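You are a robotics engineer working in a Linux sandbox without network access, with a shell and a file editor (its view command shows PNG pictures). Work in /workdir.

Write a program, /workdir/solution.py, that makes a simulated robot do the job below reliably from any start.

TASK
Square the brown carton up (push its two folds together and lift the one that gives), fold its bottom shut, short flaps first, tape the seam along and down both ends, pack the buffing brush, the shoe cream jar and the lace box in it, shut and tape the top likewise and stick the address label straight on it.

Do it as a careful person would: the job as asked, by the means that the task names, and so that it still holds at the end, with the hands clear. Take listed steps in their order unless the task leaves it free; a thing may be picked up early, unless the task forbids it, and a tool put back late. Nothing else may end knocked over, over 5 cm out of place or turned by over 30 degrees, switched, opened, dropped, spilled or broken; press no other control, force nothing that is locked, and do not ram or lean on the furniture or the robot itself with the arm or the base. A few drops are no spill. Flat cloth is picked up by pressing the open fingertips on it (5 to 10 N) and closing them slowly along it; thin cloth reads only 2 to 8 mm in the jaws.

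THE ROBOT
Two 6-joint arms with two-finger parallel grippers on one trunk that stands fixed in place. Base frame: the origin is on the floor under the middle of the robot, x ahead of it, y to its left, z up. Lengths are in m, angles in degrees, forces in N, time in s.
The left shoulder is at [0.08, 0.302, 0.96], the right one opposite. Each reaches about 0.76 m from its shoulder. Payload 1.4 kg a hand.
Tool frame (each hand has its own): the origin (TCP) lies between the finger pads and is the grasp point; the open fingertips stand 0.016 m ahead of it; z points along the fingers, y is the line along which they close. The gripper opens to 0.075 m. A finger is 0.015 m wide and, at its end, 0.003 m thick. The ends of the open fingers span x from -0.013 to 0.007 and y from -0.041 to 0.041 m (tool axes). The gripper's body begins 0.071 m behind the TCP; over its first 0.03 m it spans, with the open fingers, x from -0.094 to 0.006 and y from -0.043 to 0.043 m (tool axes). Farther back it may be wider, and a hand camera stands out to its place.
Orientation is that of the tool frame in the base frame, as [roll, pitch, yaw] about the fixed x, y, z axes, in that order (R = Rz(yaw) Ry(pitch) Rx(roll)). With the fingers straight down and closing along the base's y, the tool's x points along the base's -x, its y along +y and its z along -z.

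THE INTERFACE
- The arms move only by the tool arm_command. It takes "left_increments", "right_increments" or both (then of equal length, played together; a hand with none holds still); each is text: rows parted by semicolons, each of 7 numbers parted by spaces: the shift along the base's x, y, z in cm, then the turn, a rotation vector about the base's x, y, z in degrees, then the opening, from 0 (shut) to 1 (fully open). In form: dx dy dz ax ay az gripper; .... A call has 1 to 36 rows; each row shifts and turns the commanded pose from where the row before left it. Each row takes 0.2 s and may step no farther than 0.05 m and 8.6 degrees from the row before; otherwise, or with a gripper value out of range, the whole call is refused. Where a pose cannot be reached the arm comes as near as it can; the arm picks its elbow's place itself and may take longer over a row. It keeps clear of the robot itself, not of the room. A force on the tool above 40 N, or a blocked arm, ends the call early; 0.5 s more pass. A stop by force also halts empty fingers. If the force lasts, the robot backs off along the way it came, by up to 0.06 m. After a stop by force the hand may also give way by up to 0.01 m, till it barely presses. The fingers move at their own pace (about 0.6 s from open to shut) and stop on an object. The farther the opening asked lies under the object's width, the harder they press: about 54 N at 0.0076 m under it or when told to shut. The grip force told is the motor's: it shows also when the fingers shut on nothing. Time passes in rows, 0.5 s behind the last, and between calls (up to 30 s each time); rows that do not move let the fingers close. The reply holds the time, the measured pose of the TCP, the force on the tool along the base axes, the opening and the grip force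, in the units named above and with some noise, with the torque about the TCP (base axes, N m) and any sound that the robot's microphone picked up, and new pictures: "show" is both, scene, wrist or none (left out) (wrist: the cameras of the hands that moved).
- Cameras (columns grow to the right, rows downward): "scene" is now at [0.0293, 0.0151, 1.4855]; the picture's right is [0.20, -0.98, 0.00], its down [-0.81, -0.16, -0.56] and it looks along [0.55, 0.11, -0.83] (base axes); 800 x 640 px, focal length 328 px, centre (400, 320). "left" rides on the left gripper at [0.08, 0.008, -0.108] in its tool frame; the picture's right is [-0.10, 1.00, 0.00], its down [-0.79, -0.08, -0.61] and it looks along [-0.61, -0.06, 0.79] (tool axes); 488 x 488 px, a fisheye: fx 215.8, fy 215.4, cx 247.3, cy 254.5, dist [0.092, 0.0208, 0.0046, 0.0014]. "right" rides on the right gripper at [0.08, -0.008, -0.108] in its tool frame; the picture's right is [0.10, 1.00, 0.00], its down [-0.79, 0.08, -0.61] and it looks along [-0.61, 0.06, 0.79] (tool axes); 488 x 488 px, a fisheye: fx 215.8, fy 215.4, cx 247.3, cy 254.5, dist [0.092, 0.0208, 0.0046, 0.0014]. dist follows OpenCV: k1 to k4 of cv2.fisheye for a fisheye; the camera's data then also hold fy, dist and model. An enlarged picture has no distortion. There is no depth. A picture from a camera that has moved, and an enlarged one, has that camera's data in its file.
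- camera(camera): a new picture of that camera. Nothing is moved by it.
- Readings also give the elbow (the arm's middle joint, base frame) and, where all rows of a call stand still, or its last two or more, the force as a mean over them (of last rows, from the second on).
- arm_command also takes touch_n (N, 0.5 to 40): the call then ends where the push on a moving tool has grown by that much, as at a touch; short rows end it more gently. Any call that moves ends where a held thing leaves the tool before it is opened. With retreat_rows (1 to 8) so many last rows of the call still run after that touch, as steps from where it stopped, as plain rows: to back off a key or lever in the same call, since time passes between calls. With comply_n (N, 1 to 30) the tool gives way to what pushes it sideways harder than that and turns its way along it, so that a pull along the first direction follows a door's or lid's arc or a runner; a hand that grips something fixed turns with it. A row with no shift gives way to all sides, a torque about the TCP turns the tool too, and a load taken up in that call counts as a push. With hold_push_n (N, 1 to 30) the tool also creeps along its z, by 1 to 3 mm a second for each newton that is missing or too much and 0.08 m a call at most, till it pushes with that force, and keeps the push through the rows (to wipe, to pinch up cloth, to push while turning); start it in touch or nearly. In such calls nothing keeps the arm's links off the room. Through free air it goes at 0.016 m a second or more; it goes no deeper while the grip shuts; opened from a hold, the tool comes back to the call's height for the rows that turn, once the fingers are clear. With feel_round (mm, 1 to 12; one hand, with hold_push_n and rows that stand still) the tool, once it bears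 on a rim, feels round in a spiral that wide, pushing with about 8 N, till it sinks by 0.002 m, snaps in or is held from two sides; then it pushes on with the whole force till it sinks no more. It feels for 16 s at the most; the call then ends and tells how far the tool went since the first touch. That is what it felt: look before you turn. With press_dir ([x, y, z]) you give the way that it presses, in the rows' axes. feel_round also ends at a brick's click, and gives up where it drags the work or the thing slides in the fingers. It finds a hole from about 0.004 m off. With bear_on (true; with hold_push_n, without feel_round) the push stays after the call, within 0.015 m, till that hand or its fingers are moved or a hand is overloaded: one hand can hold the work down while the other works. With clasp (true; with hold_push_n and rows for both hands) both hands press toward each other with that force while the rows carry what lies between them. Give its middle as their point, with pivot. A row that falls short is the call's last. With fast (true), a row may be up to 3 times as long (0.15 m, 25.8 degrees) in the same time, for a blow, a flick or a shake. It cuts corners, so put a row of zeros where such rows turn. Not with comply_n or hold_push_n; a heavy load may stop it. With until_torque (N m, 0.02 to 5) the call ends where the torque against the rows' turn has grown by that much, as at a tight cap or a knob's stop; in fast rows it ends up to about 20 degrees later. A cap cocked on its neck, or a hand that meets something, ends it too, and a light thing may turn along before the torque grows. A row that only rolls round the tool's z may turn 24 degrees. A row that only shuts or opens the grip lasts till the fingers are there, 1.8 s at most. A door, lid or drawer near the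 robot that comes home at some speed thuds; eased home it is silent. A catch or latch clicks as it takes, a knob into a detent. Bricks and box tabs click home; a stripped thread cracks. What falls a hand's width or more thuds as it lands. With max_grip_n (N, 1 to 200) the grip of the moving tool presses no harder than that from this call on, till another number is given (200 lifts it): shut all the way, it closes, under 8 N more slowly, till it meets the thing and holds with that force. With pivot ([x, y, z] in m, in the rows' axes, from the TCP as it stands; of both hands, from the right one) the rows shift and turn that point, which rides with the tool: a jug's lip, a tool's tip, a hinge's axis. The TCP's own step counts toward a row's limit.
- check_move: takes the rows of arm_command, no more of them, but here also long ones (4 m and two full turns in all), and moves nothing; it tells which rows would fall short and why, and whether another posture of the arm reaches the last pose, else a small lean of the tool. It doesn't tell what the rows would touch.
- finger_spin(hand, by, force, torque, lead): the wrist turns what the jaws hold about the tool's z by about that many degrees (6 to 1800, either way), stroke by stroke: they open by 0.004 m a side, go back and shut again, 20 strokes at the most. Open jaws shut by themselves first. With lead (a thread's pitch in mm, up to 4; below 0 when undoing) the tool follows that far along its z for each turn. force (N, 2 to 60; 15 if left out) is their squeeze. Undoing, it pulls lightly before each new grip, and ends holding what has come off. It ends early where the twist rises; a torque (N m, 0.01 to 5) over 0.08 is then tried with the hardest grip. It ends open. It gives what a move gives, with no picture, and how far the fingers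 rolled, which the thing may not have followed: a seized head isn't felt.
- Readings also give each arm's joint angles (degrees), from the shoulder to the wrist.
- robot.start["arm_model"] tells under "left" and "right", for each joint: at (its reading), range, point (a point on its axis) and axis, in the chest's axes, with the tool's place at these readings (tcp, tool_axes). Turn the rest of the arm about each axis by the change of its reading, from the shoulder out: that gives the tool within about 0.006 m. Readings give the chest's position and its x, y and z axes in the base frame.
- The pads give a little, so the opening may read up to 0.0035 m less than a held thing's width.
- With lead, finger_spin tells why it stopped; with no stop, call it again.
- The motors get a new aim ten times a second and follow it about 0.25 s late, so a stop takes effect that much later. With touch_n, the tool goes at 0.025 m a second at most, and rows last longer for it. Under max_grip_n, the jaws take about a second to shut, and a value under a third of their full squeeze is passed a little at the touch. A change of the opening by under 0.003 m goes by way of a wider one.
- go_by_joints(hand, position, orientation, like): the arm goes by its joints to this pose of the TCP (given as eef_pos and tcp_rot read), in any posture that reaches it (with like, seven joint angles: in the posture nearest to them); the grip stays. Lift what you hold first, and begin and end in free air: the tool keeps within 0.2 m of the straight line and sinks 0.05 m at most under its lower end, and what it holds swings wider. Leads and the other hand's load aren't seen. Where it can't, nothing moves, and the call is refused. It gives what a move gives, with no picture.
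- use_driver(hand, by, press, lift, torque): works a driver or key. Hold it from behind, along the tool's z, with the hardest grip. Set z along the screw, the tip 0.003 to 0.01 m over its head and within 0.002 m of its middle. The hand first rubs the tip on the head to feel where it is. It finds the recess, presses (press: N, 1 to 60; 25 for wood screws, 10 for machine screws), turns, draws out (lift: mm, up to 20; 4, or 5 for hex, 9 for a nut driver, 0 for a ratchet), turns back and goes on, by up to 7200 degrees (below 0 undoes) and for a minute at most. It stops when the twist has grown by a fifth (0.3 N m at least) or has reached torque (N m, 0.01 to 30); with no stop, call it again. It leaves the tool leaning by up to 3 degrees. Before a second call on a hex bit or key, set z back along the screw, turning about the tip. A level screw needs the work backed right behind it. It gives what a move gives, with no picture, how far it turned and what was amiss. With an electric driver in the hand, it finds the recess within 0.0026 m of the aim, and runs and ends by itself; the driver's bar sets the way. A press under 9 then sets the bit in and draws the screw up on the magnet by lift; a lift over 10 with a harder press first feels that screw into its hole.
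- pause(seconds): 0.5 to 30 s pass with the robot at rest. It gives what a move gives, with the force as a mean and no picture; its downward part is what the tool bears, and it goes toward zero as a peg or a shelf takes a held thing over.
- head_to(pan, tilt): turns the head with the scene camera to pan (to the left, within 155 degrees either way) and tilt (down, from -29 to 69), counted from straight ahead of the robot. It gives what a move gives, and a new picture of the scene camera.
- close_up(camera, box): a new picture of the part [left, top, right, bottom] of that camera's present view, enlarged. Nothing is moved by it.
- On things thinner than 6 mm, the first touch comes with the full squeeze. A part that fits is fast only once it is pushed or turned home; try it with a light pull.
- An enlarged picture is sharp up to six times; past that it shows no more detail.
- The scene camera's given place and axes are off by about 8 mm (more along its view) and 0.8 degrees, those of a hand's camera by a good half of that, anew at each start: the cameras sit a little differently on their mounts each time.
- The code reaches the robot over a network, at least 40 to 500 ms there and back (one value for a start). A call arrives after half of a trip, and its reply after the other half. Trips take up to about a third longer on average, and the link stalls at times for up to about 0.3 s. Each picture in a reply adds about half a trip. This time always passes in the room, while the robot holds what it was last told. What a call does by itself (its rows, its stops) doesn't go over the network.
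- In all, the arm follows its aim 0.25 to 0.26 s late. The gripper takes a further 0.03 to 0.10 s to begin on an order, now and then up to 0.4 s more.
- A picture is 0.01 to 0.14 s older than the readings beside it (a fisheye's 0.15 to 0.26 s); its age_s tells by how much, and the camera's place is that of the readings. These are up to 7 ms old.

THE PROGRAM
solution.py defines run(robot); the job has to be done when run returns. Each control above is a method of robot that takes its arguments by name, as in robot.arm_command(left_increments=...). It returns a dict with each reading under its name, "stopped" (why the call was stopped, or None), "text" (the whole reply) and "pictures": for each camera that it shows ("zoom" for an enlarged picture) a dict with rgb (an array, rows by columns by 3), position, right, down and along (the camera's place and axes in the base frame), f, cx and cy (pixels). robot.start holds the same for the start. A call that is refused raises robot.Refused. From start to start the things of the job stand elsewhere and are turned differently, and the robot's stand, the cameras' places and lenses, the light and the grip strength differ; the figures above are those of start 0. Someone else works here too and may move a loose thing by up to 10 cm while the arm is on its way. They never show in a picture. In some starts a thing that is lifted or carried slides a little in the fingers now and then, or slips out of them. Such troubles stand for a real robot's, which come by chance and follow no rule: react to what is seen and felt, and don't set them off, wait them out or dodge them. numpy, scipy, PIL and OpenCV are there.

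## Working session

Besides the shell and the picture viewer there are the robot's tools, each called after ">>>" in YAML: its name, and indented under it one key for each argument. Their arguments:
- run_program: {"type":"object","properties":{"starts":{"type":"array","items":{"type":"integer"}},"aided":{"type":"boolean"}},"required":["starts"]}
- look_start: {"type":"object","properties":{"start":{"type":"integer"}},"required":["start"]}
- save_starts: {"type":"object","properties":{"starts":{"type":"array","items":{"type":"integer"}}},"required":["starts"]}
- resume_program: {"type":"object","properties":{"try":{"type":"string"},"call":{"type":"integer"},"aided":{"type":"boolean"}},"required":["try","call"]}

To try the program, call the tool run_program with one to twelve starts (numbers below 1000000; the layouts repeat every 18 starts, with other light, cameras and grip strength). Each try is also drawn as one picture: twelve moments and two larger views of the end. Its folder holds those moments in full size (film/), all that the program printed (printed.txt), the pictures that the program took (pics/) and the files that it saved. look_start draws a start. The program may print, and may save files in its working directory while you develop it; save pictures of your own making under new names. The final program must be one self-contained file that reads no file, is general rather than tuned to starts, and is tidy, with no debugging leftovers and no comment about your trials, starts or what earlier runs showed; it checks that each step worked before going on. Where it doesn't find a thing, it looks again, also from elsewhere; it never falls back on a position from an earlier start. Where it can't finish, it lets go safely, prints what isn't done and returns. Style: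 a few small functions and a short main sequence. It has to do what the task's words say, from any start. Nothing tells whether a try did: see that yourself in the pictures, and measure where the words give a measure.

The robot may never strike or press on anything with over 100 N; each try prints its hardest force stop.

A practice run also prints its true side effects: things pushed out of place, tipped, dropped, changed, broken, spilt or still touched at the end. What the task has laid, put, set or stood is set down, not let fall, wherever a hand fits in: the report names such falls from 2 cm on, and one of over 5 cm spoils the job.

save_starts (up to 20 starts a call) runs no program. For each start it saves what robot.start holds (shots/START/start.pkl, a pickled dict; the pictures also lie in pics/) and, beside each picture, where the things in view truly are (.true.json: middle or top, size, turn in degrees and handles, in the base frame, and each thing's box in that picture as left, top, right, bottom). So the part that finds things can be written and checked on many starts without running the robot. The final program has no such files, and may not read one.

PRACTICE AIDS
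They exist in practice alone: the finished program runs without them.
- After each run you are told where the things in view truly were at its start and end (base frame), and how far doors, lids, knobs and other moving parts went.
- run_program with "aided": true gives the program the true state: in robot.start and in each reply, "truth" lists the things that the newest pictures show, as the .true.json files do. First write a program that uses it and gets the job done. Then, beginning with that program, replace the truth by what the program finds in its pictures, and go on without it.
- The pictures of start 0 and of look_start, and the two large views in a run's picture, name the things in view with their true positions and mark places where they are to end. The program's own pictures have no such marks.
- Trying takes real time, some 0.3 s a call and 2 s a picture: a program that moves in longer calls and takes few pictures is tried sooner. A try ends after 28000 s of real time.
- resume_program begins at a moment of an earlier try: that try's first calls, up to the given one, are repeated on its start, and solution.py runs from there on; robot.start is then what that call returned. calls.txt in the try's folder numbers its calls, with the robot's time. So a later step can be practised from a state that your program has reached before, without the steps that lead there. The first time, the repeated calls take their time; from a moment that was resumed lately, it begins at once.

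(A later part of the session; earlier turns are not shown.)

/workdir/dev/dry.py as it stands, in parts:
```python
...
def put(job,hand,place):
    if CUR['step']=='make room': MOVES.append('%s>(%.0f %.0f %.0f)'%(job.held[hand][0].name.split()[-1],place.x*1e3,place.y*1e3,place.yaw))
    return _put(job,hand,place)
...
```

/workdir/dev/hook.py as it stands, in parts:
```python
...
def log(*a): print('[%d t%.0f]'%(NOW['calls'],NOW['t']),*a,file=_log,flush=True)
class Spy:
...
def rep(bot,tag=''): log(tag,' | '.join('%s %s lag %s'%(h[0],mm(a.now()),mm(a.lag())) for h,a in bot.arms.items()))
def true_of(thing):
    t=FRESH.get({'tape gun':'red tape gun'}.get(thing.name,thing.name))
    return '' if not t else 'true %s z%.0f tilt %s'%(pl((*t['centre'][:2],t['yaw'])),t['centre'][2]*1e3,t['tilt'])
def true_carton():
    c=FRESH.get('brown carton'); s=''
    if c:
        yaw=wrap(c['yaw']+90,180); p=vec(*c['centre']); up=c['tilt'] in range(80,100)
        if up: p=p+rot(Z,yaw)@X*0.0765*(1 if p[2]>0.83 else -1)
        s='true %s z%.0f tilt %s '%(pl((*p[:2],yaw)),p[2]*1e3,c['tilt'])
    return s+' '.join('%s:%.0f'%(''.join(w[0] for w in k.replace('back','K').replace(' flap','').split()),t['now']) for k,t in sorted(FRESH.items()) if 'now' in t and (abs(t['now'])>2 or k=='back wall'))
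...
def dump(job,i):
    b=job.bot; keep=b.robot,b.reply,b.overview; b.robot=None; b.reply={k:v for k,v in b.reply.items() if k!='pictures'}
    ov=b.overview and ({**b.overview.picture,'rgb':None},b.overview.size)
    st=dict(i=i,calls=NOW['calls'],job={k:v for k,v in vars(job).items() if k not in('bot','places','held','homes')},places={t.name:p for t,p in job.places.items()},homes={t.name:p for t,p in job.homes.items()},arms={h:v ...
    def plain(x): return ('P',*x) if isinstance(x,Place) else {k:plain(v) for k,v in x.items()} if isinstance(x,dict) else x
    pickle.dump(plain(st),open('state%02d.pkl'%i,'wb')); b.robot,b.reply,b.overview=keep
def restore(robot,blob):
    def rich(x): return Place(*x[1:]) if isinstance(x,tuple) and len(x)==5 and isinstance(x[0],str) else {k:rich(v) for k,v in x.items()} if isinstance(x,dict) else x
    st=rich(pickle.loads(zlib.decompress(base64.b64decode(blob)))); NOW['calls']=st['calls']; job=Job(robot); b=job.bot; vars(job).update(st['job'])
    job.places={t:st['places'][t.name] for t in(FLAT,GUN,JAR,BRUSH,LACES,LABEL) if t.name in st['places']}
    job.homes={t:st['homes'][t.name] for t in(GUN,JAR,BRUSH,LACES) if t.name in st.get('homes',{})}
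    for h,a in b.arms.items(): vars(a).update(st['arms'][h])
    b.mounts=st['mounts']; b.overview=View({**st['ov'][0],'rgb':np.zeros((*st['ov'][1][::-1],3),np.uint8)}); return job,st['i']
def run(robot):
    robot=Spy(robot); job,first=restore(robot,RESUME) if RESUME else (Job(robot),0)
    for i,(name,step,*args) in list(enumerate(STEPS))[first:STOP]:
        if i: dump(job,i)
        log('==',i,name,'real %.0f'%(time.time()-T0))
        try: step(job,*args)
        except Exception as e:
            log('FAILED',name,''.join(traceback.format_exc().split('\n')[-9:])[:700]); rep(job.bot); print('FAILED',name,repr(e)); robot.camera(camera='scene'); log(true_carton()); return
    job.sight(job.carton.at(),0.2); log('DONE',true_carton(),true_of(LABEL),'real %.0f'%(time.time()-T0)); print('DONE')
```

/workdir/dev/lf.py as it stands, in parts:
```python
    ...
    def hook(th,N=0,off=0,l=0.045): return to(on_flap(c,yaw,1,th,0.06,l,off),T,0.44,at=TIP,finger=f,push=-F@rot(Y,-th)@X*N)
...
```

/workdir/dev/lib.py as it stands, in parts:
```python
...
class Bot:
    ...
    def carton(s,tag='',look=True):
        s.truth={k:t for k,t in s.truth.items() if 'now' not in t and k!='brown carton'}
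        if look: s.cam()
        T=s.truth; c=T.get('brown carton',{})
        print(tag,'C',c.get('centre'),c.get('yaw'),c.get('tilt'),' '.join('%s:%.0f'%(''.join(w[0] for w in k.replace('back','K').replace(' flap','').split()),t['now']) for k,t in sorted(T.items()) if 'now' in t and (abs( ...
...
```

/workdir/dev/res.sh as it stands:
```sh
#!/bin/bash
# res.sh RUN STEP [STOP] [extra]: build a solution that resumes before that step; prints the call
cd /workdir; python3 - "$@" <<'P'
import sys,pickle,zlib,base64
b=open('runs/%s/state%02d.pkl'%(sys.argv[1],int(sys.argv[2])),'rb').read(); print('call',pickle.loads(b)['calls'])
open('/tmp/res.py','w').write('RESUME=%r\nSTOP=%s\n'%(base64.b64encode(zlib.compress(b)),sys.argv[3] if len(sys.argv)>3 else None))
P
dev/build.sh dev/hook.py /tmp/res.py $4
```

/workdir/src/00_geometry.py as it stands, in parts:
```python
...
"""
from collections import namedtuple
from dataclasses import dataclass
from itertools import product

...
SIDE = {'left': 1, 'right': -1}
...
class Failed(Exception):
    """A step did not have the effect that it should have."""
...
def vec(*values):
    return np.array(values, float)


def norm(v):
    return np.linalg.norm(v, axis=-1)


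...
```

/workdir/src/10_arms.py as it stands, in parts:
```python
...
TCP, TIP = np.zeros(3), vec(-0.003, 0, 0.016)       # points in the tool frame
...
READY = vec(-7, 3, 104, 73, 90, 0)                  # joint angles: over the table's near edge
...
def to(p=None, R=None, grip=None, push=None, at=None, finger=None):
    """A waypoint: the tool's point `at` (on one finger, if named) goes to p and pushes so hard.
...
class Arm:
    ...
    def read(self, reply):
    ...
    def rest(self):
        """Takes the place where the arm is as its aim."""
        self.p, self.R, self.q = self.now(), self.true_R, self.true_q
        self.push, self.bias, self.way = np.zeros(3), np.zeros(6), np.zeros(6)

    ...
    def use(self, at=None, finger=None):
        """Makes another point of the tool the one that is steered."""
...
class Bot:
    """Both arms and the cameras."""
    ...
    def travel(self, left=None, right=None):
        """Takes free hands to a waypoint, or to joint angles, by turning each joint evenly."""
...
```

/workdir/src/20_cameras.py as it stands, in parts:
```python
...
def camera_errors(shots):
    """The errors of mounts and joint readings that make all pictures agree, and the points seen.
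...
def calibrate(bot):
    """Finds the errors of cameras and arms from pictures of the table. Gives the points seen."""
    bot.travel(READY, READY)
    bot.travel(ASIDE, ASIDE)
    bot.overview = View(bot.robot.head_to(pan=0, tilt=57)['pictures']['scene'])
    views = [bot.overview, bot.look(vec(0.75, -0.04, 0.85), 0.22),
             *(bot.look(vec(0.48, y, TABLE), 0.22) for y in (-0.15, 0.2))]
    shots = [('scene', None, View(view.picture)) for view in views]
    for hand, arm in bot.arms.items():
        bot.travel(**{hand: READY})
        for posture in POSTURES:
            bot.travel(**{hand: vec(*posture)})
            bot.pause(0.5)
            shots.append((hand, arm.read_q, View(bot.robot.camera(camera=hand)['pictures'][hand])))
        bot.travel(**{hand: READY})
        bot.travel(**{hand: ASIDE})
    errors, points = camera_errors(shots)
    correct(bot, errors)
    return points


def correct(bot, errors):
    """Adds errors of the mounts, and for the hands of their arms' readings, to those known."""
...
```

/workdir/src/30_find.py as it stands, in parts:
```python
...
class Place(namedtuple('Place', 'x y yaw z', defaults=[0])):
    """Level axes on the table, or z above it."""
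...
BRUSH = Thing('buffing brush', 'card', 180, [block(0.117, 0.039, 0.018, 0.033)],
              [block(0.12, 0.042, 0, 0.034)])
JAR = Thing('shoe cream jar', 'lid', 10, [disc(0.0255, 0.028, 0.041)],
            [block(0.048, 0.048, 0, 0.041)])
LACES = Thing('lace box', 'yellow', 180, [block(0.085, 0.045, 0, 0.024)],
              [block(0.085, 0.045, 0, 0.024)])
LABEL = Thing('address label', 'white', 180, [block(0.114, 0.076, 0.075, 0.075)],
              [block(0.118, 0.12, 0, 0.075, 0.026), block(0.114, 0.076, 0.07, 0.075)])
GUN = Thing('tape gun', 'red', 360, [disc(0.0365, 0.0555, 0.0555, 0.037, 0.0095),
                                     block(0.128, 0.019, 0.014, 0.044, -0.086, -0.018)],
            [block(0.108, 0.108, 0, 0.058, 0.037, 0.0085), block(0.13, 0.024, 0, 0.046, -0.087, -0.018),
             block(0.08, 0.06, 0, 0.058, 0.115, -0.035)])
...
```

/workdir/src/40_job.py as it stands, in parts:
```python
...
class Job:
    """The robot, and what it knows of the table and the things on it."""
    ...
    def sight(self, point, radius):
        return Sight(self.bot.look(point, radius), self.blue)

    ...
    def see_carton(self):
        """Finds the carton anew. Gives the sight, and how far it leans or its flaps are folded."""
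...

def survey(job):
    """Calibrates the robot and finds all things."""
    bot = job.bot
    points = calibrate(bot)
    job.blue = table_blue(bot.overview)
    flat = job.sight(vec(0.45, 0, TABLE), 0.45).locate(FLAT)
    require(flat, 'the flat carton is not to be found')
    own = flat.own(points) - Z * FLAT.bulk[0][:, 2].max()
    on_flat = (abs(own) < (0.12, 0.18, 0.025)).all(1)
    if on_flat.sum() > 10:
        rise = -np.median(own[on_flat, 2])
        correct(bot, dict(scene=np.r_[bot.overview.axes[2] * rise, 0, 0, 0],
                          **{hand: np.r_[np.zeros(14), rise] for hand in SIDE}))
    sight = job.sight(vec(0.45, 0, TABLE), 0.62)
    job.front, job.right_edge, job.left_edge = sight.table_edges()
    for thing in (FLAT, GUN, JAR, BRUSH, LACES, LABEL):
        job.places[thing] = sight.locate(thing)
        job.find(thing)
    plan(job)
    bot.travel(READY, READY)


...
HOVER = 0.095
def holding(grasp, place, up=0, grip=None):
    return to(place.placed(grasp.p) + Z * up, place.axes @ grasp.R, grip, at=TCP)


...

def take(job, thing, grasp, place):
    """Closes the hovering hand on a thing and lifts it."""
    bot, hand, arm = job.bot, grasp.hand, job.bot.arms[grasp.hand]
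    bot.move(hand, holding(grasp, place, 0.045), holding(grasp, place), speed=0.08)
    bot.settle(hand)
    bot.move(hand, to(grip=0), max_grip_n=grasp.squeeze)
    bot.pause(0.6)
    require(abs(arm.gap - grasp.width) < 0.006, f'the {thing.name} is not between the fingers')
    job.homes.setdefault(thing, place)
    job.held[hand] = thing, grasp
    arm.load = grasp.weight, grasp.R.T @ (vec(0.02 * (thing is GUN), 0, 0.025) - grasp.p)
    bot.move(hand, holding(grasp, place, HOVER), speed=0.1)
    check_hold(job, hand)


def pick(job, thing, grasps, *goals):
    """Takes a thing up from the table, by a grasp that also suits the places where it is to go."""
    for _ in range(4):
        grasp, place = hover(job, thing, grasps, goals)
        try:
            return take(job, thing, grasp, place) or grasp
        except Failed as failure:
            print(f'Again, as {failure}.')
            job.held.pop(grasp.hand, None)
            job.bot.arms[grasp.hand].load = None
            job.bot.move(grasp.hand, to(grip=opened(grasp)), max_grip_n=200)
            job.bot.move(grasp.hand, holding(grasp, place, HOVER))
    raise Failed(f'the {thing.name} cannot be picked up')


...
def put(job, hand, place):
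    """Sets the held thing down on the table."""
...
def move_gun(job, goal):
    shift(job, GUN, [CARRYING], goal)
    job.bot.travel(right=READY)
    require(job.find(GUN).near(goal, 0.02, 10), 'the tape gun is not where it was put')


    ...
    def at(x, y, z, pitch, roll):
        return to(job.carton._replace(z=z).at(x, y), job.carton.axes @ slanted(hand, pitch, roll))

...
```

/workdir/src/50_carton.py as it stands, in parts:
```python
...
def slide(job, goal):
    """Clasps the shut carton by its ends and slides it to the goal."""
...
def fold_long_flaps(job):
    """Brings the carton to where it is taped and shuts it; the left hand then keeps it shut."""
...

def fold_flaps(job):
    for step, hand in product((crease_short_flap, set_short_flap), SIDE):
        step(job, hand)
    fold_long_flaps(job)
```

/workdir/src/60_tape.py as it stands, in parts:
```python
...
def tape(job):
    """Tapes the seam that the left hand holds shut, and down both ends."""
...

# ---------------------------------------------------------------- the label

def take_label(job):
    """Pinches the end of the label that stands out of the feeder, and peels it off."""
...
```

```bash
cd /workdir; cat > src/70_main.py <<'E'


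# ---------------------------------------------------------------- the whole job

def park_gun(job):
    move_gun(job, job.gun_stand)


def straighten(job):
    slide(job, job.turning_spot)


def put_gun_back(job):
    home = job.homes[GUN]
    slide(job, job.turning_spot._replace(y=max(job.turning_spot.y, home.y + 0.24)))
    move_gun(job, home)


def shutting(end):
    """The steps that fold and tape one end of the carton."""
    return [*((f'fold the {hand} short flap of the {end}', step, hand)
              for step in (crease_short_flap, set_short_flap) for hand in SIDE),
            (f'fold the long flaps of the {end} and tape it', seal)]


STEPS = [('look over the table', survey),
         ('make room on the right', make_room, JAR),
         ('lay the tape gun ready', park_gun),
         *(('make room on the left', make_room, thing) for thing in (BRUSH, LACES)),
         ('square the carton up', square_up),
         ('stand it bottom up', tip_over, 1),
         *shutting('bottom'),
         ('turn it straight', straighten),
         ('lay it on its side', tip_over, 2),
         ('stand it upright', tip_over, 3),
         *((f'pack the {thing.name}', pack, thing) for thing in (BRUSH, JAR, LACES)),
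         *shutting('top'),
         ('stick the label on', stick_label),
         ('put the tape gun back', put_gun_back)]


def back_off(job, hand):
    """Takes the push off a hand, frees it of what it pinches or has lost, and draws it back."""
    bot, arm = job.bot, job.bot.arms[hand]
    arm.use(TCP)
    arm.rest()
    if hand in job.held and arm.gap < job.held[hand][1].width / 2:
        thing, arm.load = job.held.pop(hand)[0], None
        job.places[thing] = Place(*arm.p[:2], job.places[thing].yaw)
    pinches = hand not in job.held and not arm.grip and arm.gap > 0.001
    bot.move(hand, to(grip=0.4 if pinches else arm.grip))
    bot.move(hand, to(arm.p - arm.R[:, 2] * 0.04 + Z * 0.02), speed=0.08)


def set_back(job, hand):
    if hand in job.held:
        thing, grasp = job.held[hand]
        job.bot.travel(**{hand: holding(grasp, job.places[thing], HOVER)})
        put(job, hand, job.places[thing])


def retire(job, hand):
    job.bot.travel(**{hand: READY})


def let_go(job):
    """Brings the hands clear and empty from wherever a step has broken off."""
    for move, hand in product((back_off, set_back, retire), SIDE):
        with suppress(Failed, job.bot.robot.Refused):
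            move(job, hand)


def carry_out(job, step, *details):
    """Tries a step up to three times. Tells whether it worked."""
    for _ in range(3):
        try:
            step(job, *details)
            return True
        except (Failed, job.bot.robot.Refused) as failure:
            print(f'Trouble: {failure}.')
            let_go(job)
    return False


def run(robot):
    job = Job(robot)
    for number, (_, *step) in enumerate(STEPS):
        if not carry_out(job, *step):
            print('Not done:', '; '.join(dict.fromkeys(name for name, *_ in STEPS[number:])))
            return
    print('The carton is packed, taped and labelled.')
E
python3 - <<'E'
s=open('src/00_geometry.py').read()
s=s.replace("from collections import namedtuple\n","from collections import namedtuple\nfrom contextlib import suppress\n")
open('src/00_geometry.py','w').write(s)
s=open('src/50_carton.py').read()
s=s[:s.index("\n\ndef fold_flaps(job):")]
s=s.replace('''    bot = job.bot
    job.see_carton()
    start, shut, middle''','''    bot = job.bot
    job.see_carton()
    if job.turns == turns:
        return
    start, shut, middle''')
s=s.replace('''    bot = job.bot
    angle = 90 + job.see_carton()''','''    bot = job.bot
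    bot.travel(READY, READY)
    angle = 90 + job.see_carton()''')
open('src/50_carton.py','w').write(s)
s=open('src/60_tape.py').read()
s=s.replace('''

# ---------------------------------------------------------------- the label''','''

def seal(job):
    fold_long_flaps(job)
    tape(job)


# ---------------------------------------------------------------- the label''')
open('src/60_tape.py','w').write(s)
s=open('src/20_cameras.py').read()
s=s.replace('''    errors, points = camera_errors(shots)
    correct(bot, errors)
''','''    errors, points = camera_errors(shots)
    correct(bot, errors)
''')
open('src/20_cameras.py','w').write(s)
s=open('src/40_job.py').read()
s=s.replace('''def survey(job):
    """Calibrates the robot and finds all things."""
    bot = job.bot
''','''def survey(job):
    """Calibrates the robot and finds all things."""
    bot = job.bot = Bot(job.bot.robot)
''')
s=s.replace("        try:\n            return take(job, thing, grasp, place) or grasp\n        except Failed as failure:\n            print(f'Again, as {failure}.')","        try:\n            take(job, thing, grasp, place)\n            return grasp\n        except Failed as failure:\n            print(f'Trouble: {failure}.')")
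open('src/40_job.py','w').write(s)
s=open('dev/hook.py').read()
s=s[:s.index("def run(robot):")]+'''_Finit=Failed.__init__
def _failed(e,*a):
    _Finit(e,*a); log('FAILED',str(a)[:150],[(f.name,f.lineno) for f in traceback.extract_stack()[-7:-1] if f.name not in('require','new','take','send')])
Failed.__init__=_failed
_letgo=let_go
def let_go(job):
    rep(job.bot); job.bot.robot.camera(camera='scene'); log(true_carton()); _letgo(job)
def run(robot):
    robot=Spy(robot); job,first=restore(robot,RESUME) if RESUME else (Job(robot),0)
    for i,(name,*step) in list(enumerate(STEPS))[first:STOP]:
        if i: dump(job,i)
        log('==',i,name,'real %.0f'%(time.time()-T0))
        try: ok=carry_out(job,*step)
        except Exception: log('CRASH',traceback.format_exc()[-700:]); ok=False
        if not ok: print('GAVE UP',i,name); log('GAVE UP'); return
    if job.carton: job.sight(job.carton.at(),0.2)
    log('DONE',true_carton(),true_of(LABEL),'real %.0f'%(time.time()-T0)); print('DONE')
'''
s=s.replace("""    st=rich(pickle.loads(zlib.decompress(base64.b64decode(blob)))); NOW""","""    st=min((rich(pickle.loads(zlib.decompress(base64.b64decode(b)))) for b in blob),key=lambda st:abs(st['reply']['t']-robot.start['t'])+norm(vec(*st['reply']['left_eef_pos'])-robot.start['left_eef_pos'])*100); NOW""")
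open('dev/hook.py','w').write(s)
open('dev/res.sh','w').write('''#!/bin/bash
# res.sh "RUN:STEP RUN:STEP" [STOP] [extra]: build a solution that resumes before that step; prints the calls
cd /workdir; python3 - "$@" <<'P'
import sys,pickle,zlib,base64
B=[]
for a in sys.argv[1].split():
    r,i=a.split(':'); b=open('runs/%s/state%02d.pkl'%(r,int(i)),'rb').read(); print(r,'call',pickle.loads(b)['calls']); B.append(base64.b64encode(zlib.compress(b)))
open('/tmp/res.py','w').write('RESUME=%r\\nSTOP=%s\\n'%(B,sys.argv[2] if len(sys.argv)>2 else None))
P
dev/build.sh dev/hook.py /tmp/res.py $3
''')
s=open('dev/dry.py').read()
s=s.replace("if CUR['step']=='make room':","if CUR['step'].startswith(('make room','lay the tape')):")
open('dev/dry.py','w').write(s)
open('dev/sum.sh','w').write('''#!/bin/bash
# sum.sh RUNPREFIX: failures and last step of each start
cd /workdir; for d in runs/$1_*; do echo "--- $d: $(grep '==' $d/log.txt | tail -1)"; awk '/==/{s=$4} /FAILED|CRASH|DONE|GAVE/{print "s" s, $0}' $d/log.txt | cut -c1-${2:-230} | head -${3:-8}; done
''')
E
chmod +x dev/sum.sh; timeout 570 python3 dev/dry.py 1:99 14 3 2>&1 | cut -c1-250; dev/build.sh dev/hook.py; python3 -c "
exec(open('/workdir/dev/off.py').read())
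print([(i,s[0]) for i,s in enumerate(STEPS)])"
```

```text
14 flat 403 -50 jar>(370 -480 4) gun>(495 -480 -105) brush>(400 390 -33) box>(520 390 -78) 6s 
3 flat 406 -50 jar>(430 -360 -4) gun>(495 -480 -105) brush>(400 390 -74) 5s 
('stand it upright', 'near l label', 'tip_over:145') 14:6b8
('stand it upright', 'near l label', 'tip_over:148') 14:6b8
('stand it upright', 'near l label', 'tip_over:149') 14:3b8
('fold the long flaps of the bottom and tape it', 'near r jar', 'take:198<pick') 3:5b1
('fold the long flaps of the bottom and tape it', 'near r jar', 'release:234<put') 3:4b1
[(0, 'look over the table'), (1, 'make room on the right'), (2, 'lay the tape gun ready'), (3, 'make room on the left'), (4, 'make room on the left'), (5, 'square the carton up'), (6, 'stand it bottom up'), (7, 'fold the left short flap of the bottom'), (8, 'fold the right short flap of the bottom'), (9, 'fold the left short flap of the bottom'), (10, 'fold the right short flap of the bottom'), (11, 'fold the long flaps of the bottom and tape it'), (12, 'turn it straight'), (13, 'lay it on its side'), (14, 'stand it upright'), (15, 'pack the buffing brush'), (16, 'pack the shoe cream jar'), (17, 'pack the lace box'), (18, 'fold the left short flap of the top'), (19, 'fold the right short flap of the top'), (20, 'fold the left short flap of the top'), (21, 'fold the right short flap of the top'), (22, 'fold the long flaps of the top and tape it'), (23, 'stick the label on'), (24, 'put the tape gun back')]
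```

>>> run_program:
  starts: [14,7,6,13,3,10]
  aided: true

```text
start 14: the program ran to its end; ended at 656 s after 330 calls; force stops 0; side effects: none; picture: runs/074_start14/film.png
truly, at the start (base frame, m): buffing brush middle [0.392, 0.166, 0.757], turned -3.0 degrees; brown carton inside top [0.372, -0.023, 0.818], turned -85.0 degrees; shoe cream jar middle [0.402, -0.534, 0.76], turned -166.0 degrees; lace box middle [0.396, 0.291, 0.752], turned 132.0 degrees; address label middle [0.518, 0.237, 0.815], turned -98.0 degrees; brown carton back bottom flap middle [0.341, -0.176, 0.751], turned to 0.0 degrees (shut 90.0, open 0.0); brown carton front bottom flap middle [0.328, -0.027, 0.742], turned to 0.0 degrees (shut 90.0, open 0.0); brown carton left bottom flap middle [0.329, 0.009, 0.748], turned to 0.0 degrees (shut 90.0, open 0.0); brown carton back wall middle [0.429, -0.169, 0.751], turned to 178.0 degrees (shut 90.0, open 0.0); brown carton left wall middle [0.413, 0.016, 0.748], turned to 2.0 degrees (shut 90.0, open 0.0); brown carton back top flap middle [0.518, -0.161, 0.751], turned to 0.0 degrees (shut 90.0, open 0.0); brown carton front top flap middle [0.505, -0.012, 0.742], turned to 0.0 degrees (shut 90.0, open 0.0); brown carton left top flap middle [0.498, 0.023, 0.748], turned to 0.0 degrees (shut 90.0, open 0.0); label feeder middle [0.543, 0.233, 0.777], turned -98.0 degrees; red tape gun middle [0.556, -0.381, 0.769], turned 8.0 degrees; leaflet middle [0.736, -0.05, 0.873], turned -89.0 degrees
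truly, at the end (base frame, m): brown carton middle [0.483, -0.331, 0.866], turned -25.0 degrees; buffing brush middle [0.439, 0.379, 0.757], turned -63.0 degrees; brown carton inside top [0.516, -0.262, 0.911], turned -25.0 degrees; shoe cream jar middle [0.363, -0.484, 0.761], turned -164.0 degrees; lace box middle [0.554, 0.377, 0.752], turned 132.0 degrees; address label middle [0.518, 0.237, 0.815], turned -98.0 degrees; brown carton left bottom flap middle [0.451, -0.233, 0.914], turned to 89.3 degrees (shut 90.0, open 0.0); brown carton left wall middle [0.418, -0.216, 0.866], turned to 87.4 degrees (shut 90.0, open 0.0); brown carton front bottom flap middle [0.496, -0.304, 0.94], turned to 53.0 degrees (shut 90.0, open 0.0); brown carton left top flap middle [0.418, -0.216, 0.782], turned to 1.1 degrees (shut 90.0, open 0.0); brown carton front top flap middle [0.484, -0.33, 0.778], turned to 1.5 degrees (shut 90.0, open 0.0); brown carton back bottom flap middle [0.541, -0.223, 0.94], turned to 53.0 degrees (shut 90.0, open 0.0); brown carton right bottom flap middle [0.586, -0.293, 0.913], turned to 90.5 degrees (shut 90.0, open 0.0); brown carton back wall middle [0.554, -0.195, 0.866], turned to 92.6 degrees (shut 90.0, open 0.0); label feeder middle [0.543, 0.233, 0.777], turned -98.0 degrees; red tape gun middle [0.481, -0.497, 0.769], turned -105.0 degrees
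truly, parts that move: brown carton back bottom flap turns from 90 (shut) to 0 (open) degrees: 0 at the start, -1.5 to 90.3 on the way, 53 at the end; brown carton front bottom flap turns from 90 (shut) to 0 (open) degrees: 0 at the start, -1.5 to 90.4 on the way, 53 at the end; brown carton left bottom flap turns from 90 (shut) to 0 (open) degrees: 0 at the start, 0 to 145.8 on the way, 89.3 at the end; brown carton back wall turns from 90 (shut) to 0 (open) degrees: 178 at the start, 46.4 to 178 on the way, 92.6 at the end; brown carton left wall turns from 90 (shut) to 0 (open) degrees: 2 at the start, 2 to 133.6 on the way, 87.4 at the end; brown carton back top flap turns from 90 (shut) to 0 (open) degrees: 0 at the start, -0.1 to 2.3 on the way, -0 at the end; brown carton front top flap turns from 90 (shut) to 0 (open) degrees: 0 at the start, 0 to 1.9 on the way, 1.5 at the end; brown carton left top flap turns from 90 (shut) to 0 (open) degrees: 0 at the start, 0 to 1.3 on the way, 1.1 at the end
Trouble: the tape gun is not seen in the hand.
Trouble: the long flap is not between the fingers.
Trouble: the long flap is not between the fingers.
GAVE UP 11 fold the long flaps of the bottom and tape it

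start 7: the program ran to its end; ended at 794 s after 413 calls; force stops 1, the hardest at 40 N; side effects: none; picture: runs/074_start7/film.png
truly, at the start (base frame, m): buffing brush middle [0.284, 0.287, 0.757], turned -11.0 degrees; brown carton inside top [0.365, 0.104, 0.818], turned -88.0 degrees; shoe cream jar middle [0.468, -0.39, 0.76], turned 88.0 degrees; lace box middle [0.284, 0.387, 0.752], turned -175.0 degrees; address label middle [0.428, 0.343, 0.815], turned -91.0 degrees; brown carton back bottom flap middle [0.326, -0.048, 0.751], turned to 0.0 degrees (shut 90.0, open 0.0); brown carton front bottom flap middle [0.321, 0.102, 0.742], turned to 0.0 degrees (shut 90.0, open 0.0); brown carton back wall middle [0.415, -0.045, 0.751], turned to 178.0 degrees (shut 90.0, open 0.0); brown carton left bottom flap middle [0.323, 0.137, 0.748], turned to 0.0 degrees (shut 90.0, open 0.0); label feeder middle [0.454, 0.342, 0.777], turned -91.0 degrees; brown carton left wall middle [0.408, 0.14, 0.748], turned to 2.0 degrees (shut 90.0, open 0.0); brown carton back top flap middle [0.503, -0.042, 0.751], turned to 0.0 degrees (shut 90.0, open 0.0); brown carton front top flap middle [0.498, 0.108, 0.742], turned to 0.0 degrees (shut 90.0, open 0.0); brown carton left top flap middle [0.493, 0.143, 0.748], turned to 0.0 degrees (shut 90.0, open 0.0); red tape gun middle [0.441, -0.264, 0.769], turned 1.0 degrees
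truly, at the end (base frame, m): brown carton middle [0.38, -0.192, 0.866], turned -42.0 degrees; buffing brush middle [0.304, 0.478, 0.757], turned -10.0 degrees; brown carton inside top [0.432, -0.135, 0.911], turned -42.0 degrees; shoe cream jar middle [0.409, -0.384, 0.761], turned 96.0 degrees; lace box middle [0.275, 0.36, 0.752], turned -86.0 degrees; address label middle [0.428, 0.343, 0.815], turned -91.0 degrees; brown carton front bottom flap middle [0.406, -0.164, 0.917], turned to 90.2 degrees (shut 90.0, open 0.0); label feeder middle [0.454, 0.342, 0.777], turned -91.0 degrees; brown carton right bottom flap middle [0.489, -0.186, 0.913], turned to 90.1 degrees (shut 90.0, open 0.0); brown carton front top flap middle [0.381, -0.191, 0.778], turned to 1.3 degrees (shut 90.0, open 0.0); brown carton left bottom flap middle [0.379, -0.088, 0.913], turned to 89.9 degrees (shut 90.0, open 0.0); brown carton right wall middle [0.517, -0.212, 0.866], turned to 87.9 degrees (shut 90.0, open 0.0); brown carton back bottom flap middle [0.462, -0.11, 0.917], turned to 90.2 degrees (shut 90.0, open 0.0); brown carton left wall middle [0.352, -0.061, 0.866], turned to 87.9 degrees (shut 90.0, open 0.0); red tape gun middle [0.486, -0.477, 0.769], turned -105.0 degrees; brown carton back wall middle [0.488, -0.082, 0.866], turned to 92.1 degrees (shut 90.0, open 0.0)
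truly, parts that move: brown carton back bottom flap turns from 90 (shut) to 0 (open) degrees: 0 at the start, -1.5 to 90.3 on the way, 90.2 at the end; brown carton front bottom flap turns from 90 (shut) to 0 (open) degrees: 0 at the start, -1.5 to 90.4 on the way, 90.2 at the end; brown carton back wall turns from 90 (shut) to 0 (open) degrees: 178 at the start, 45 to 178 on the way, 92.1 at the end; brown carton left bottom flap turns from 90 (shut) to 0 (open) degrees: 0 at the start, 0 to 143.6 on the way, 89.9 at the end; brown carton left wall turns from 90 (shut) to 0 (open) degrees: 2 at the start, 2 to 135 on the way, 87.9 at the end; brown carton back top flap turns from 90 (shut) to 0 (open) degrees: 0 at the start, -0.9 to 1.9 on the way, -0.8 at the end; brown carton front top flap turns from 90 (shut) to 0 (open) degrees: 0 at the start, -1 to 8.5 on the way, 1.3 at the end; brown carton left top flap turns from 90 (shut) to 0 (open) degrees: 0 at the start, 0 to 0.8 on the way, 0.6 at the end
Trouble: a pose was out of reach.
Trouble: a pose was out of reach.
Trouble: a pose was out of reach.
Trouble: a pose was out of reach.
Trouble: the lace box cannot be picked up.
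Trouble: stopped in row 14 (left hand): the force on the tool passed its limit at 40 N (the readings are from after the stop); the commanded pose is now the measured one.
Trouble: the long flap is not between the fingers.
Trouble: the roller has left its way.
Trouble: the long flap is not between the fingers.
GAVE UP 11 fold the long flaps of the bottom and tape it

start 6: the program ran to its end; ended at 641 s after 396 calls; force stops 1, the hardest at 41 N; side effects: none; picture: runs/074_start6/film.png
truly, at the start (base frame, m): brown carton middle [0.446, 0.013, 0.742], turned -13.0 degrees; buffing brush middle [0.428, 0.23, 0.757], turned 34.0 degrees; brown carton inside top [0.436, -0.03, 0.818], turned -13.0 degrees; shoe cream jar middle [0.502, -0.237, 0.76], turned -142.0 degrees; lace box middle [0.539, 0.359, 0.752], turned -15.0 degrees; address label middle [0.657, 0.223, 0.815], turned -76.0 degrees; brown carton left top flap middle [0.43, 0.104, 0.748], turned to 0.0 degrees (shut 90.0, open 0.0); brown carton front top flap middle [0.465, 0.1, 0.742], turned to 0.0 degrees (shut 90.0, open 0.0); brown carton left bottom flap middle [0.393, -0.062, 0.748], turned to 0.0 degrees (shut 90.0, open 0.0); brown carton left wall middle [0.411, 0.021, 0.748], turned to 2.0 degrees (shut 90.0, open 0.0); brown carton front bottom flap middle [0.426, -0.073, 0.742], turned to 0.0 degrees (shut 90.0, open 0.0); brown carton back top flap middle [0.612, 0.067, 0.751], turned to 0.0 degrees (shut 90.0, open 0.0); brown carton back wall middle [0.592, -0.02, 0.751], turned to 178.0 degrees (shut 90.0, open 0.0); label feeder middle [0.683, 0.229, 0.777], turned -76.0 degrees; brown carton back bottom flap middle [0.572, -0.107, 0.751], turned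 to 0.0 degrees (shut 90.0, open 0.0)
truly, at the end (base frame, m): brown carton middle [0.485, -0.236, 0.866], turned -37.0 degrees; buffing brush middle [0.389, 0.356, 0.757], turned 4.0 degrees; brown carton inside top [0.531, -0.175, 0.911], turned -37.0 degrees; shoe cream jar middle [0.387, -0.362, 0.761], turned -139.0 degrees; lace box middle [0.539, 0.359, 0.752], turned -15.0 degrees; address label middle [0.657, 0.223, 0.815], turned -76.0 degrees; brown carton front bottom flap middle [0.503, -0.212, 0.94], turned to 53.2 degrees (shut 90.0, open 0.0); brown carton left bottom flap middle [0.474, -0.134, 0.913], turned to 89.3 degrees (shut 90.0, open 0.0); brown carton front top flap middle [0.482, -0.24, 0.778], turned to -8.0 degrees (shut 90.0, open 0.0); brown carton left wall middle [0.445, -0.109, 0.866], turned to 87.4 degrees (shut 90.0, open 0.0); brown carton right bottom flap middle [0.594, -0.22, 0.912], turned to 91.5 degrees (shut 90.0, open 0.0); brown carton left top flap middle [0.446, -0.11, 0.781], turned to 1.2 degrees (shut 90.0, open 0.0); red tape gun middle [0.484, -0.488, 0.769], turned -106.0 degrees; brown carton back bottom flap middle [0.564, -0.142, 0.94], turned to 52.3 degrees (shut 90.0, open 0.0); brown carton right wall middle [0.623, -0.244, 0.866], turned to 87.4 degrees (shut 90.0, open 0.0); brown carton back wall middle [0.583, -0.118, 0.866], turned to 92.6 degrees (shut 90.0, open 0.0)
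truly, parts that move: brown carton left top flap turns from 90 (shut) to 0 (open) degrees: 0 at the start, 0 to 1.5 on the way, 1.2 at the end; brown carton front top flap turns from 90 (shut) to 0 (open) degrees: 0 at the start, -20.8 to 1.2 on the way, -8 at the end; brown carton left bottom flap turns from 90 (shut) to 0 (open) degrees: 0 at the start, 0 to 143.6 on the way, 89.3 at the end; brown carton left wall turns from 90 (shut) to 0 (open) degrees: 2 at the start, 2 to 135 on the way, 87.4 at the end; brown carton front bottom flap turns from 90 (shut) to 0 (open) degrees: 0 at the start, -9.8 to 90.4 on the way, 53.2 at the end; brown carton back top flap turns from 90 (shut) to 0 (open) degrees: 0 at the start, -1.1 to 3.9 on the way, 0.9 at the end; brown carton back wall turns from 90 (shut) to 0 (open) degrees: 178 at the start, 45 to 178 on the way, 92.6 at the end; brown carton back bottom flap turns from 90 (shut) to 0 (open) degrees: 0 at the start, -1.5 to 88.5 on the way, 52.3 at the end
Trouble: stopped in row 14 (right hand): the force on the tool passed its limit at 41 N (the readings are from after the stop); the commanded pose is now the measured one.
Trouble: the long flap is not between the fingers.
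Trouble: stopped in row 13 (left hand): the arm was blocked (hand on something outside); the commanded pose is now the measured one.
Trouble: the long flap is not between the fingers.
GAVE UP 11 fold the long flaps of the bottom and tape it

start 13: the program ran to its end; ended at 365 s after 220 calls; force stops 0; side effects: none; picture: runs/074_start13/film.png
truly, at the start (base frame, m): buffing brush middle [0.346, 0.162, 0.757], turned 52.0 degrees; brown carton inside top [0.35, -0.024, 0.818], turned -93.0 degrees; shoe cream jar middle [0.3, -0.527, 0.76], turned -60.0 degrees; lace box middle [0.329, 0.315, 0.752], turned 134.0 degrees; address label middle [0.496, 0.193, 0.815], turned -94.0 degrees; brown carton back bottom flap middle [0.298, -0.172, 0.751], turned to 0.0 degrees (shut 90.0, open 0.0); brown carton back wall middle [0.387, -0.176, 0.751], turned to 178.0 degrees (shut 90.0, open 0.0); brown carton left bottom flap middle [0.311, 0.013, 0.748], turned to 0.0 degrees (shut 90.0, open 0.0); brown carton front bottom flap middle [0.306, -0.022, 0.742], turned to 0.0 degrees (shut 90.0, open 0.0); brown carton left wall middle [0.396, 0.009, 0.748], turned to 2.0 degrees (shut 90.0, open 0.0); brown carton back top flap middle [0.475, -0.181, 0.751], turned to 0.0 degrees (shut 90.0, open 0.0); label feeder middle [0.522, 0.191, 0.777], turned -94.0 degrees; brown carton front top flap middle [0.483, -0.031, 0.742], turned to 0.0 degrees (shut 90.0, open 0.0); brown carton left top flap middle [0.481, 0.004, 0.748], turned to 0.0 degrees (shut 90.0, open 0.0); red tape gun middle [0.443, -0.365, 0.769], turned 15.0 degrees; leaflet middle [0.729, -0.075, 0.873], turned -91.0 degrees
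truly, at the end (base frame, m): brown carton middle [0.395, 0.209, 0.742], turned -121.0 degrees; buffing brush middle [0.446, 0.357, 0.757], turned -8.0 degrees; brown carton inside top [0.356, 0.231, 0.819], turned -121.0 degrees; shoe cream jar middle [0.3, -0.527, 0.76], turned -60.0 degrees; lace box middle [0.342, 0.407, 0.752], turned 83.0 degrees; address label middle [0.576, 0.296, 0.815], turned -121.0 degrees; brown carton left bottom flap middle [0.34, 0.283, 0.759], turned to -0.0 degrees (shut 90.0, open 0.0); brown carton front bottom flap middle [0.318, 0.254, 0.742], turned to 0.6 degrees (shut 90.0, open 0.0); brown carton left wall middle [0.413, 0.24, 0.76], turned to 10.5 degrees (shut 90.0, open 0.0); brown carton back bottom flap middle [0.243, 0.127, 0.772], turned to 0.7 degrees (shut 90.0, open 0.0); brown carton left top flap middle [0.486, 0.197, 0.759], turned to 1.5 degrees (shut 90.0, open 0.0); brown carton back wall middle [0.32, 0.082, 0.773], turned to 169.5 degrees (shut 90.0, open 0.0); brown carton front top flap middle [0.471, 0.163, 0.742], turned to -0.7 degrees (shut 90.0, open 0.0); brown carton right bottom flap middle [0.228, 0.093, 0.755], turned to -0.1 degrees (shut 90.0, open 0.0); red tape gun middle [0.5, -0.49, 0.769], turned -105.0 degrees; brown carton right wall middle [0.301, 0.05, 0.756], turned to 10.5 degrees (shut 90.0, open 0.0)
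truly, parts that move: brown carton back bottom flap turns from 90 (shut) to 0 (open) degrees: 0 at the start, 0 to 8 on the way, 0.7 at the end; brown carton back wall turns from 90 (shut) to 0 (open) degrees: 178 at the start, 143.4 to 178 on the way, 169.5 at the end; brown carton left bottom flap turns from 90 (shut) to 0 (open) degrees: 0 at the start, 0 to 0 on the way, -0 at the end; brown carton front bottom flap turns from 90 (shut) to 0 (open) degrees: 0 at the start, 0 to 0.9 on the way, 0.6 at the end; brown carton left wall turns from 90 (shut) to 0 (open) degrees: 2 at the start, 2 to 36.6 on the way, 10.5 at the end; brown carton back top flap turns from 90 (shut) to 0 (open) degrees: 0 at the start, 0 to 0 on the way, 0 at the end; brown carton front top flap turns from 90 (shut) to 0 (open) degrees: 0 at the start, -2.6 to 0 on the way, -0.7 at the end; brown carton left top flap turns from 90 (shut) to 0 (open) degrees: 0 at the start, 0 to 4.5 on the way, 1.5 at the end
Trouble: the carton does not open.
Trouble: stopped in row 9 (right hand): the arm was blocked (hand on something outside); the commanded pose is now the measured one.
Trouble: stopped in row 9 (right hand): the arm was blocked (hand on something outside); the commanded pose is now the measured one.
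GAVE UP 5 square the carton up

start 3: the program ran to its end; ended at 541 s after 319 calls; force stops 0; side effects: none; picture: runs/074_start3/film.png
truly, at the start (base frame, m): buffing brush middle [0.427, 0.298, 0.757], turned -14.0 degrees; brown carton inside top [0.431, 0.074, 0.818], turned -109.0 degrees; shoe cream jar middle [0.548, -0.392, 0.76], turned -154.0 degrees; lace box middle [0.481, 0.458, 0.752], turned 92.0 degrees; address label middle [0.567, 0.34, 0.815], turned -97.0 degrees; brown carton back bottom flap middle [0.341, -0.054, 0.751], turned to 0.0 degrees (shut 90.0, open 0.0); brown carton right bottom flap middle [0.334, -0.089, 0.744], turned to -0.0 degrees (shut 90.0, open 0.0); brown carton back wall middle [0.425, -0.082, 0.751], turned to 178.0 degrees (shut 90.0, open 0.0); brown carton front bottom flap middle [0.389, 0.088, 0.742], turned to 0.0 degrees (shut 90.0, open 0.0); brown carton left bottom flap middle [0.404, 0.12, 0.748], turned to 0.0 degrees (shut 90.0, open 0.0); brown carton back top flap middle [0.509, -0.111, 0.751], turned to 0.0 degrees (shut 90.0, open 0.0); brown carton left wall middle [0.484, 0.093, 0.748], turned to 2.0 degrees (shut 90.0, open 0.0); brown carton front top flap middle [0.557, 0.031, 0.742], turned to 0.0 degrees (shut 90.0, open 0.0); brown carton left top flap middle [0.565, 0.066, 0.748], turned to 0.0 degrees (shut 90.0, open 0.0); red tape gun middle [0.545, -0.228, 0.769], turned 6.0 degrees
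truly, at the end (base frame, m): brown carton middle [0.48, -0.308, 0.866], turned -29.0 degrees; buffing brush middle [0.405, 0.369, 0.757], turned -15.0 degrees; brown carton inside top [0.517, -0.241, 0.911], turned -29.0 degrees; shoe cream jar middle [0.433, -0.365, 0.761], turned -153.0 degrees; lace box middle [0.481, 0.458, 0.752], turned 92.0 degrees; address label middle [0.567, 0.34, 0.815], turned -97.0 degrees; brown carton left bottom flap middle [0.454, -0.207, 0.913], turned to 90.1 degrees (shut 90.0, open 0.0); brown carton front bottom flap middle [0.498, -0.275, 0.917], turned to 90.3 degrees (shut 90.0, open 0.0); brown carton left wall middle [0.421, -0.188, 0.866], turned to 88.2 degrees (shut 90.0, open 0.0); brown carton front top flap middle [0.48, -0.307, 0.778], turned to 1.5 degrees (shut 90.0, open 0.0); brown carton left top flap middle [0.422, -0.188, 0.782], turned to 0.7 degrees (shut 90.0, open 0.0); brown carton back bottom flap middle [0.54, -0.21, 0.917], turned to 90.3 degrees (shut 90.0, open 0.0); brown carton right bottom flap middle [0.584, -0.277, 0.912], turned to 91.1 degrees (shut 90.0, open 0.0); brown carton back wall middle [0.558, -0.176, 0.866], turned to 91.8 degrees (shut 90.0, open 0.0); brown carton right wall middle [0.617, -0.297, 0.866], turned to 88.2 degrees (shut 90.0, open 0.0); red tape gun middle [0.492, -0.485, 0.769], turned -105.0 degrees
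truly, parts that move: brown carton back bottom flap turns from 90 (shut) to 0 (open) degrees: 0 at the start, -1.5 to 90.4 on the way, 90.3 at the end; brown carton right bottom flap turns from 90 (shut) to 0 (open) degrees: -0 at the start, -0 to 150.4 on the way, 91.1 at the end; brown carton back wall turns from 90 (shut) to 0 (open) degrees: 178 at the start, 45 to 178 on the way, 91.8 at the end; brown carton front bottom flap turns from 90 (shut) to 0 (open) degrees: 0 at the start, -1.2 to 90.4 on the way, 90.3 at the end; brown carton left bottom flap turns from 90 (shut) to 0 (open) degrees: 0 at the start, 0 to 144.9 on the way, 90.1 at the end; brown carton back top flap turns from 90 (shut) to 0 (open) degrees: 0 at the start, -1.2 to 1.5 on the way, -0.8 at the end; brown carton left wall turns from 90 (shut) to 0 (open) degrees: 2 at the start, 2 to 135 on the way, 88.2 at the end; brown carton front top flap turns from 90 (shut) to 0 (open) degrees: 0 at the start, -0.3 to 2.4 on the way, 1.5 at the end
Trouble: the roller has left its way.
Trouble: the long flap is not between the fingers.
Trouble: the long flap is not between the fingers.
GAVE UP 11 fold the long flaps of the bottom and tape it

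start 10: the program ran to its end; ended at 621 s after 347 calls; force stops 0; side effects: none; picture: runs/074_start10/film.png
truly, at the start (base frame, m): buffing brush middle [0.268, 0.209, 0.757], turned -34.0 degrees; brown carton inside top [0.342, 0.01, 0.818], turned -90.0 degrees; shoe cream jar middle [0.354, -0.534, 0.76], turned 30.0 degrees; lace box middle [0.381, 0.361, 0.752], turned -94.0 degrees; address label middle [0.482, 0.235, 0.815], turned -90.0 degrees; brown carton back bottom flap middle [0.298, -0.14, 0.751], turned to 0.0 degrees (shut 90.0, open 0.0); brown carton back wall middle [0.387, -0.14, 0.751], turned to 178.0 degrees (shut 90.0, open 0.0); brown carton front bottom flap middle [0.298, 0.01, 0.742], turned to 0.0 degrees (shut 90.0, open 0.0); brown carton left bottom flap middle [0.302, 0.045, 0.748], turned to 0.0 degrees (shut 90.0, open 0.0); brown carton back top flap middle [0.476, -0.14, 0.751], turned to 0.0 degrees (shut 90.0, open 0.0); brown carton left wall middle [0.387, 0.045, 0.748], turned to 2.0 degrees (shut 90.0, open 0.0); label feeder middle [0.508, 0.235, 0.777], turned -90.0 degrees; brown carton front top flap middle [0.476, 0.01, 0.742], turned to 0.0 degrees (shut 90.0, open 0.0); red tape gun middle [0.411, -0.351, 0.769], turned 10.0 degrees; brown carton left top flap middle [0.472, 0.045, 0.748], turned to 0.0 degrees (shut 90.0, open 0.0)
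truly, at the end (base frame, m): brown carton middle [0.703, -0.566, 0.854], turned 104.0 degrees; buffing brush middle [0.268, 0.386, 0.757], turned -95.0 degrees; brown carton inside top [0.642, -0.502, 0.853], turned 104.0 degrees; shoe cream jar middle [0.354, -0.534, 0.76], turned 30.0 degrees; lace box middle [0.381, 0.361, 0.752], turned -94.0 degrees; address label middle [0.482, 0.235, 0.815], turned -90.0 degrees; label feeder middle [0.508, 0.235, 0.777], turned -90.0 degrees; red tape gun middle [0.49, -0.48, 0.769], turned -104.0 degrees; brown carton back bottom flap middle [0.602, -0.464, 0.854], turned to 52.4 degrees (shut 90.0, open 0.0); brown carton right bottom flap middle [0.639, -0.502, 0.927], turned to 88.8 degrees (shut 90.0, open 0.0); brown carton back wall middle [0.667, -0.417, 0.853], turned to 90.5 degrees (shut 90.0, open 0.0); brown carton front bottom flap middle [0.621, -0.558, 0.853], turned to 44.9 degrees (shut 90.0, open 0.0); brown carton right wall middle [0.685, -0.49, 0.965], turned to 89.5 degrees (shut 90.0, open 0.0); brown carton left bottom flap middle [0.638, -0.504, 0.78], turned to 86.9 degrees (shut 90.0, open 0.0)
truly, parts that move: brown carton back bottom flap turns from 90 (shut) to 0 (open) degrees: 0 at the start, -1.5 to 90.3 on the way, 52.4 at the end; brown carton back wall turns from 90 (shut) to 0 (open) degrees: 178 at the start, 45 to 178 on the way, 90.5 at the end; brown carton front bottom flap turns from 90 (shut) to 0 (open) degrees: 0 at the start, -1.7 to 90.4 on the way, 44.9 at the end; brown carton left bottom flap turns from 90 (shut) to 0 (open) degrees: 0 at the start, 0 to 142.2 on the way, 86.9 at the end; brown carton back top flap turns from 90 (shut) to 0 (open) degrees: 0 at the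 start, -6.5 to 1.4 on the way, -0.7 at the end; brown carton left wall turns from 90 (shut) to 0 (open) degrees: 2 at the start, 2 to 135 on the way, 89.5 at the end; brown carton front top flap turns from 90 (shut) to 0 (open) degrees: 0 at the start, -0.6 to 1.7 on the way, 1.3 at the end; brown carton left top flap turns from 90 (shut) to 0 (open) degrees: 0 at the start, 0 to 1.3 on the way, 1.3 at the end
Trouble: the roller has left its way.
Trouble: the carton does not look as it should.
Trouble: the carton does not look as it should.
GAVE UP 11 fold the long flaps of the bottom and tape it
```

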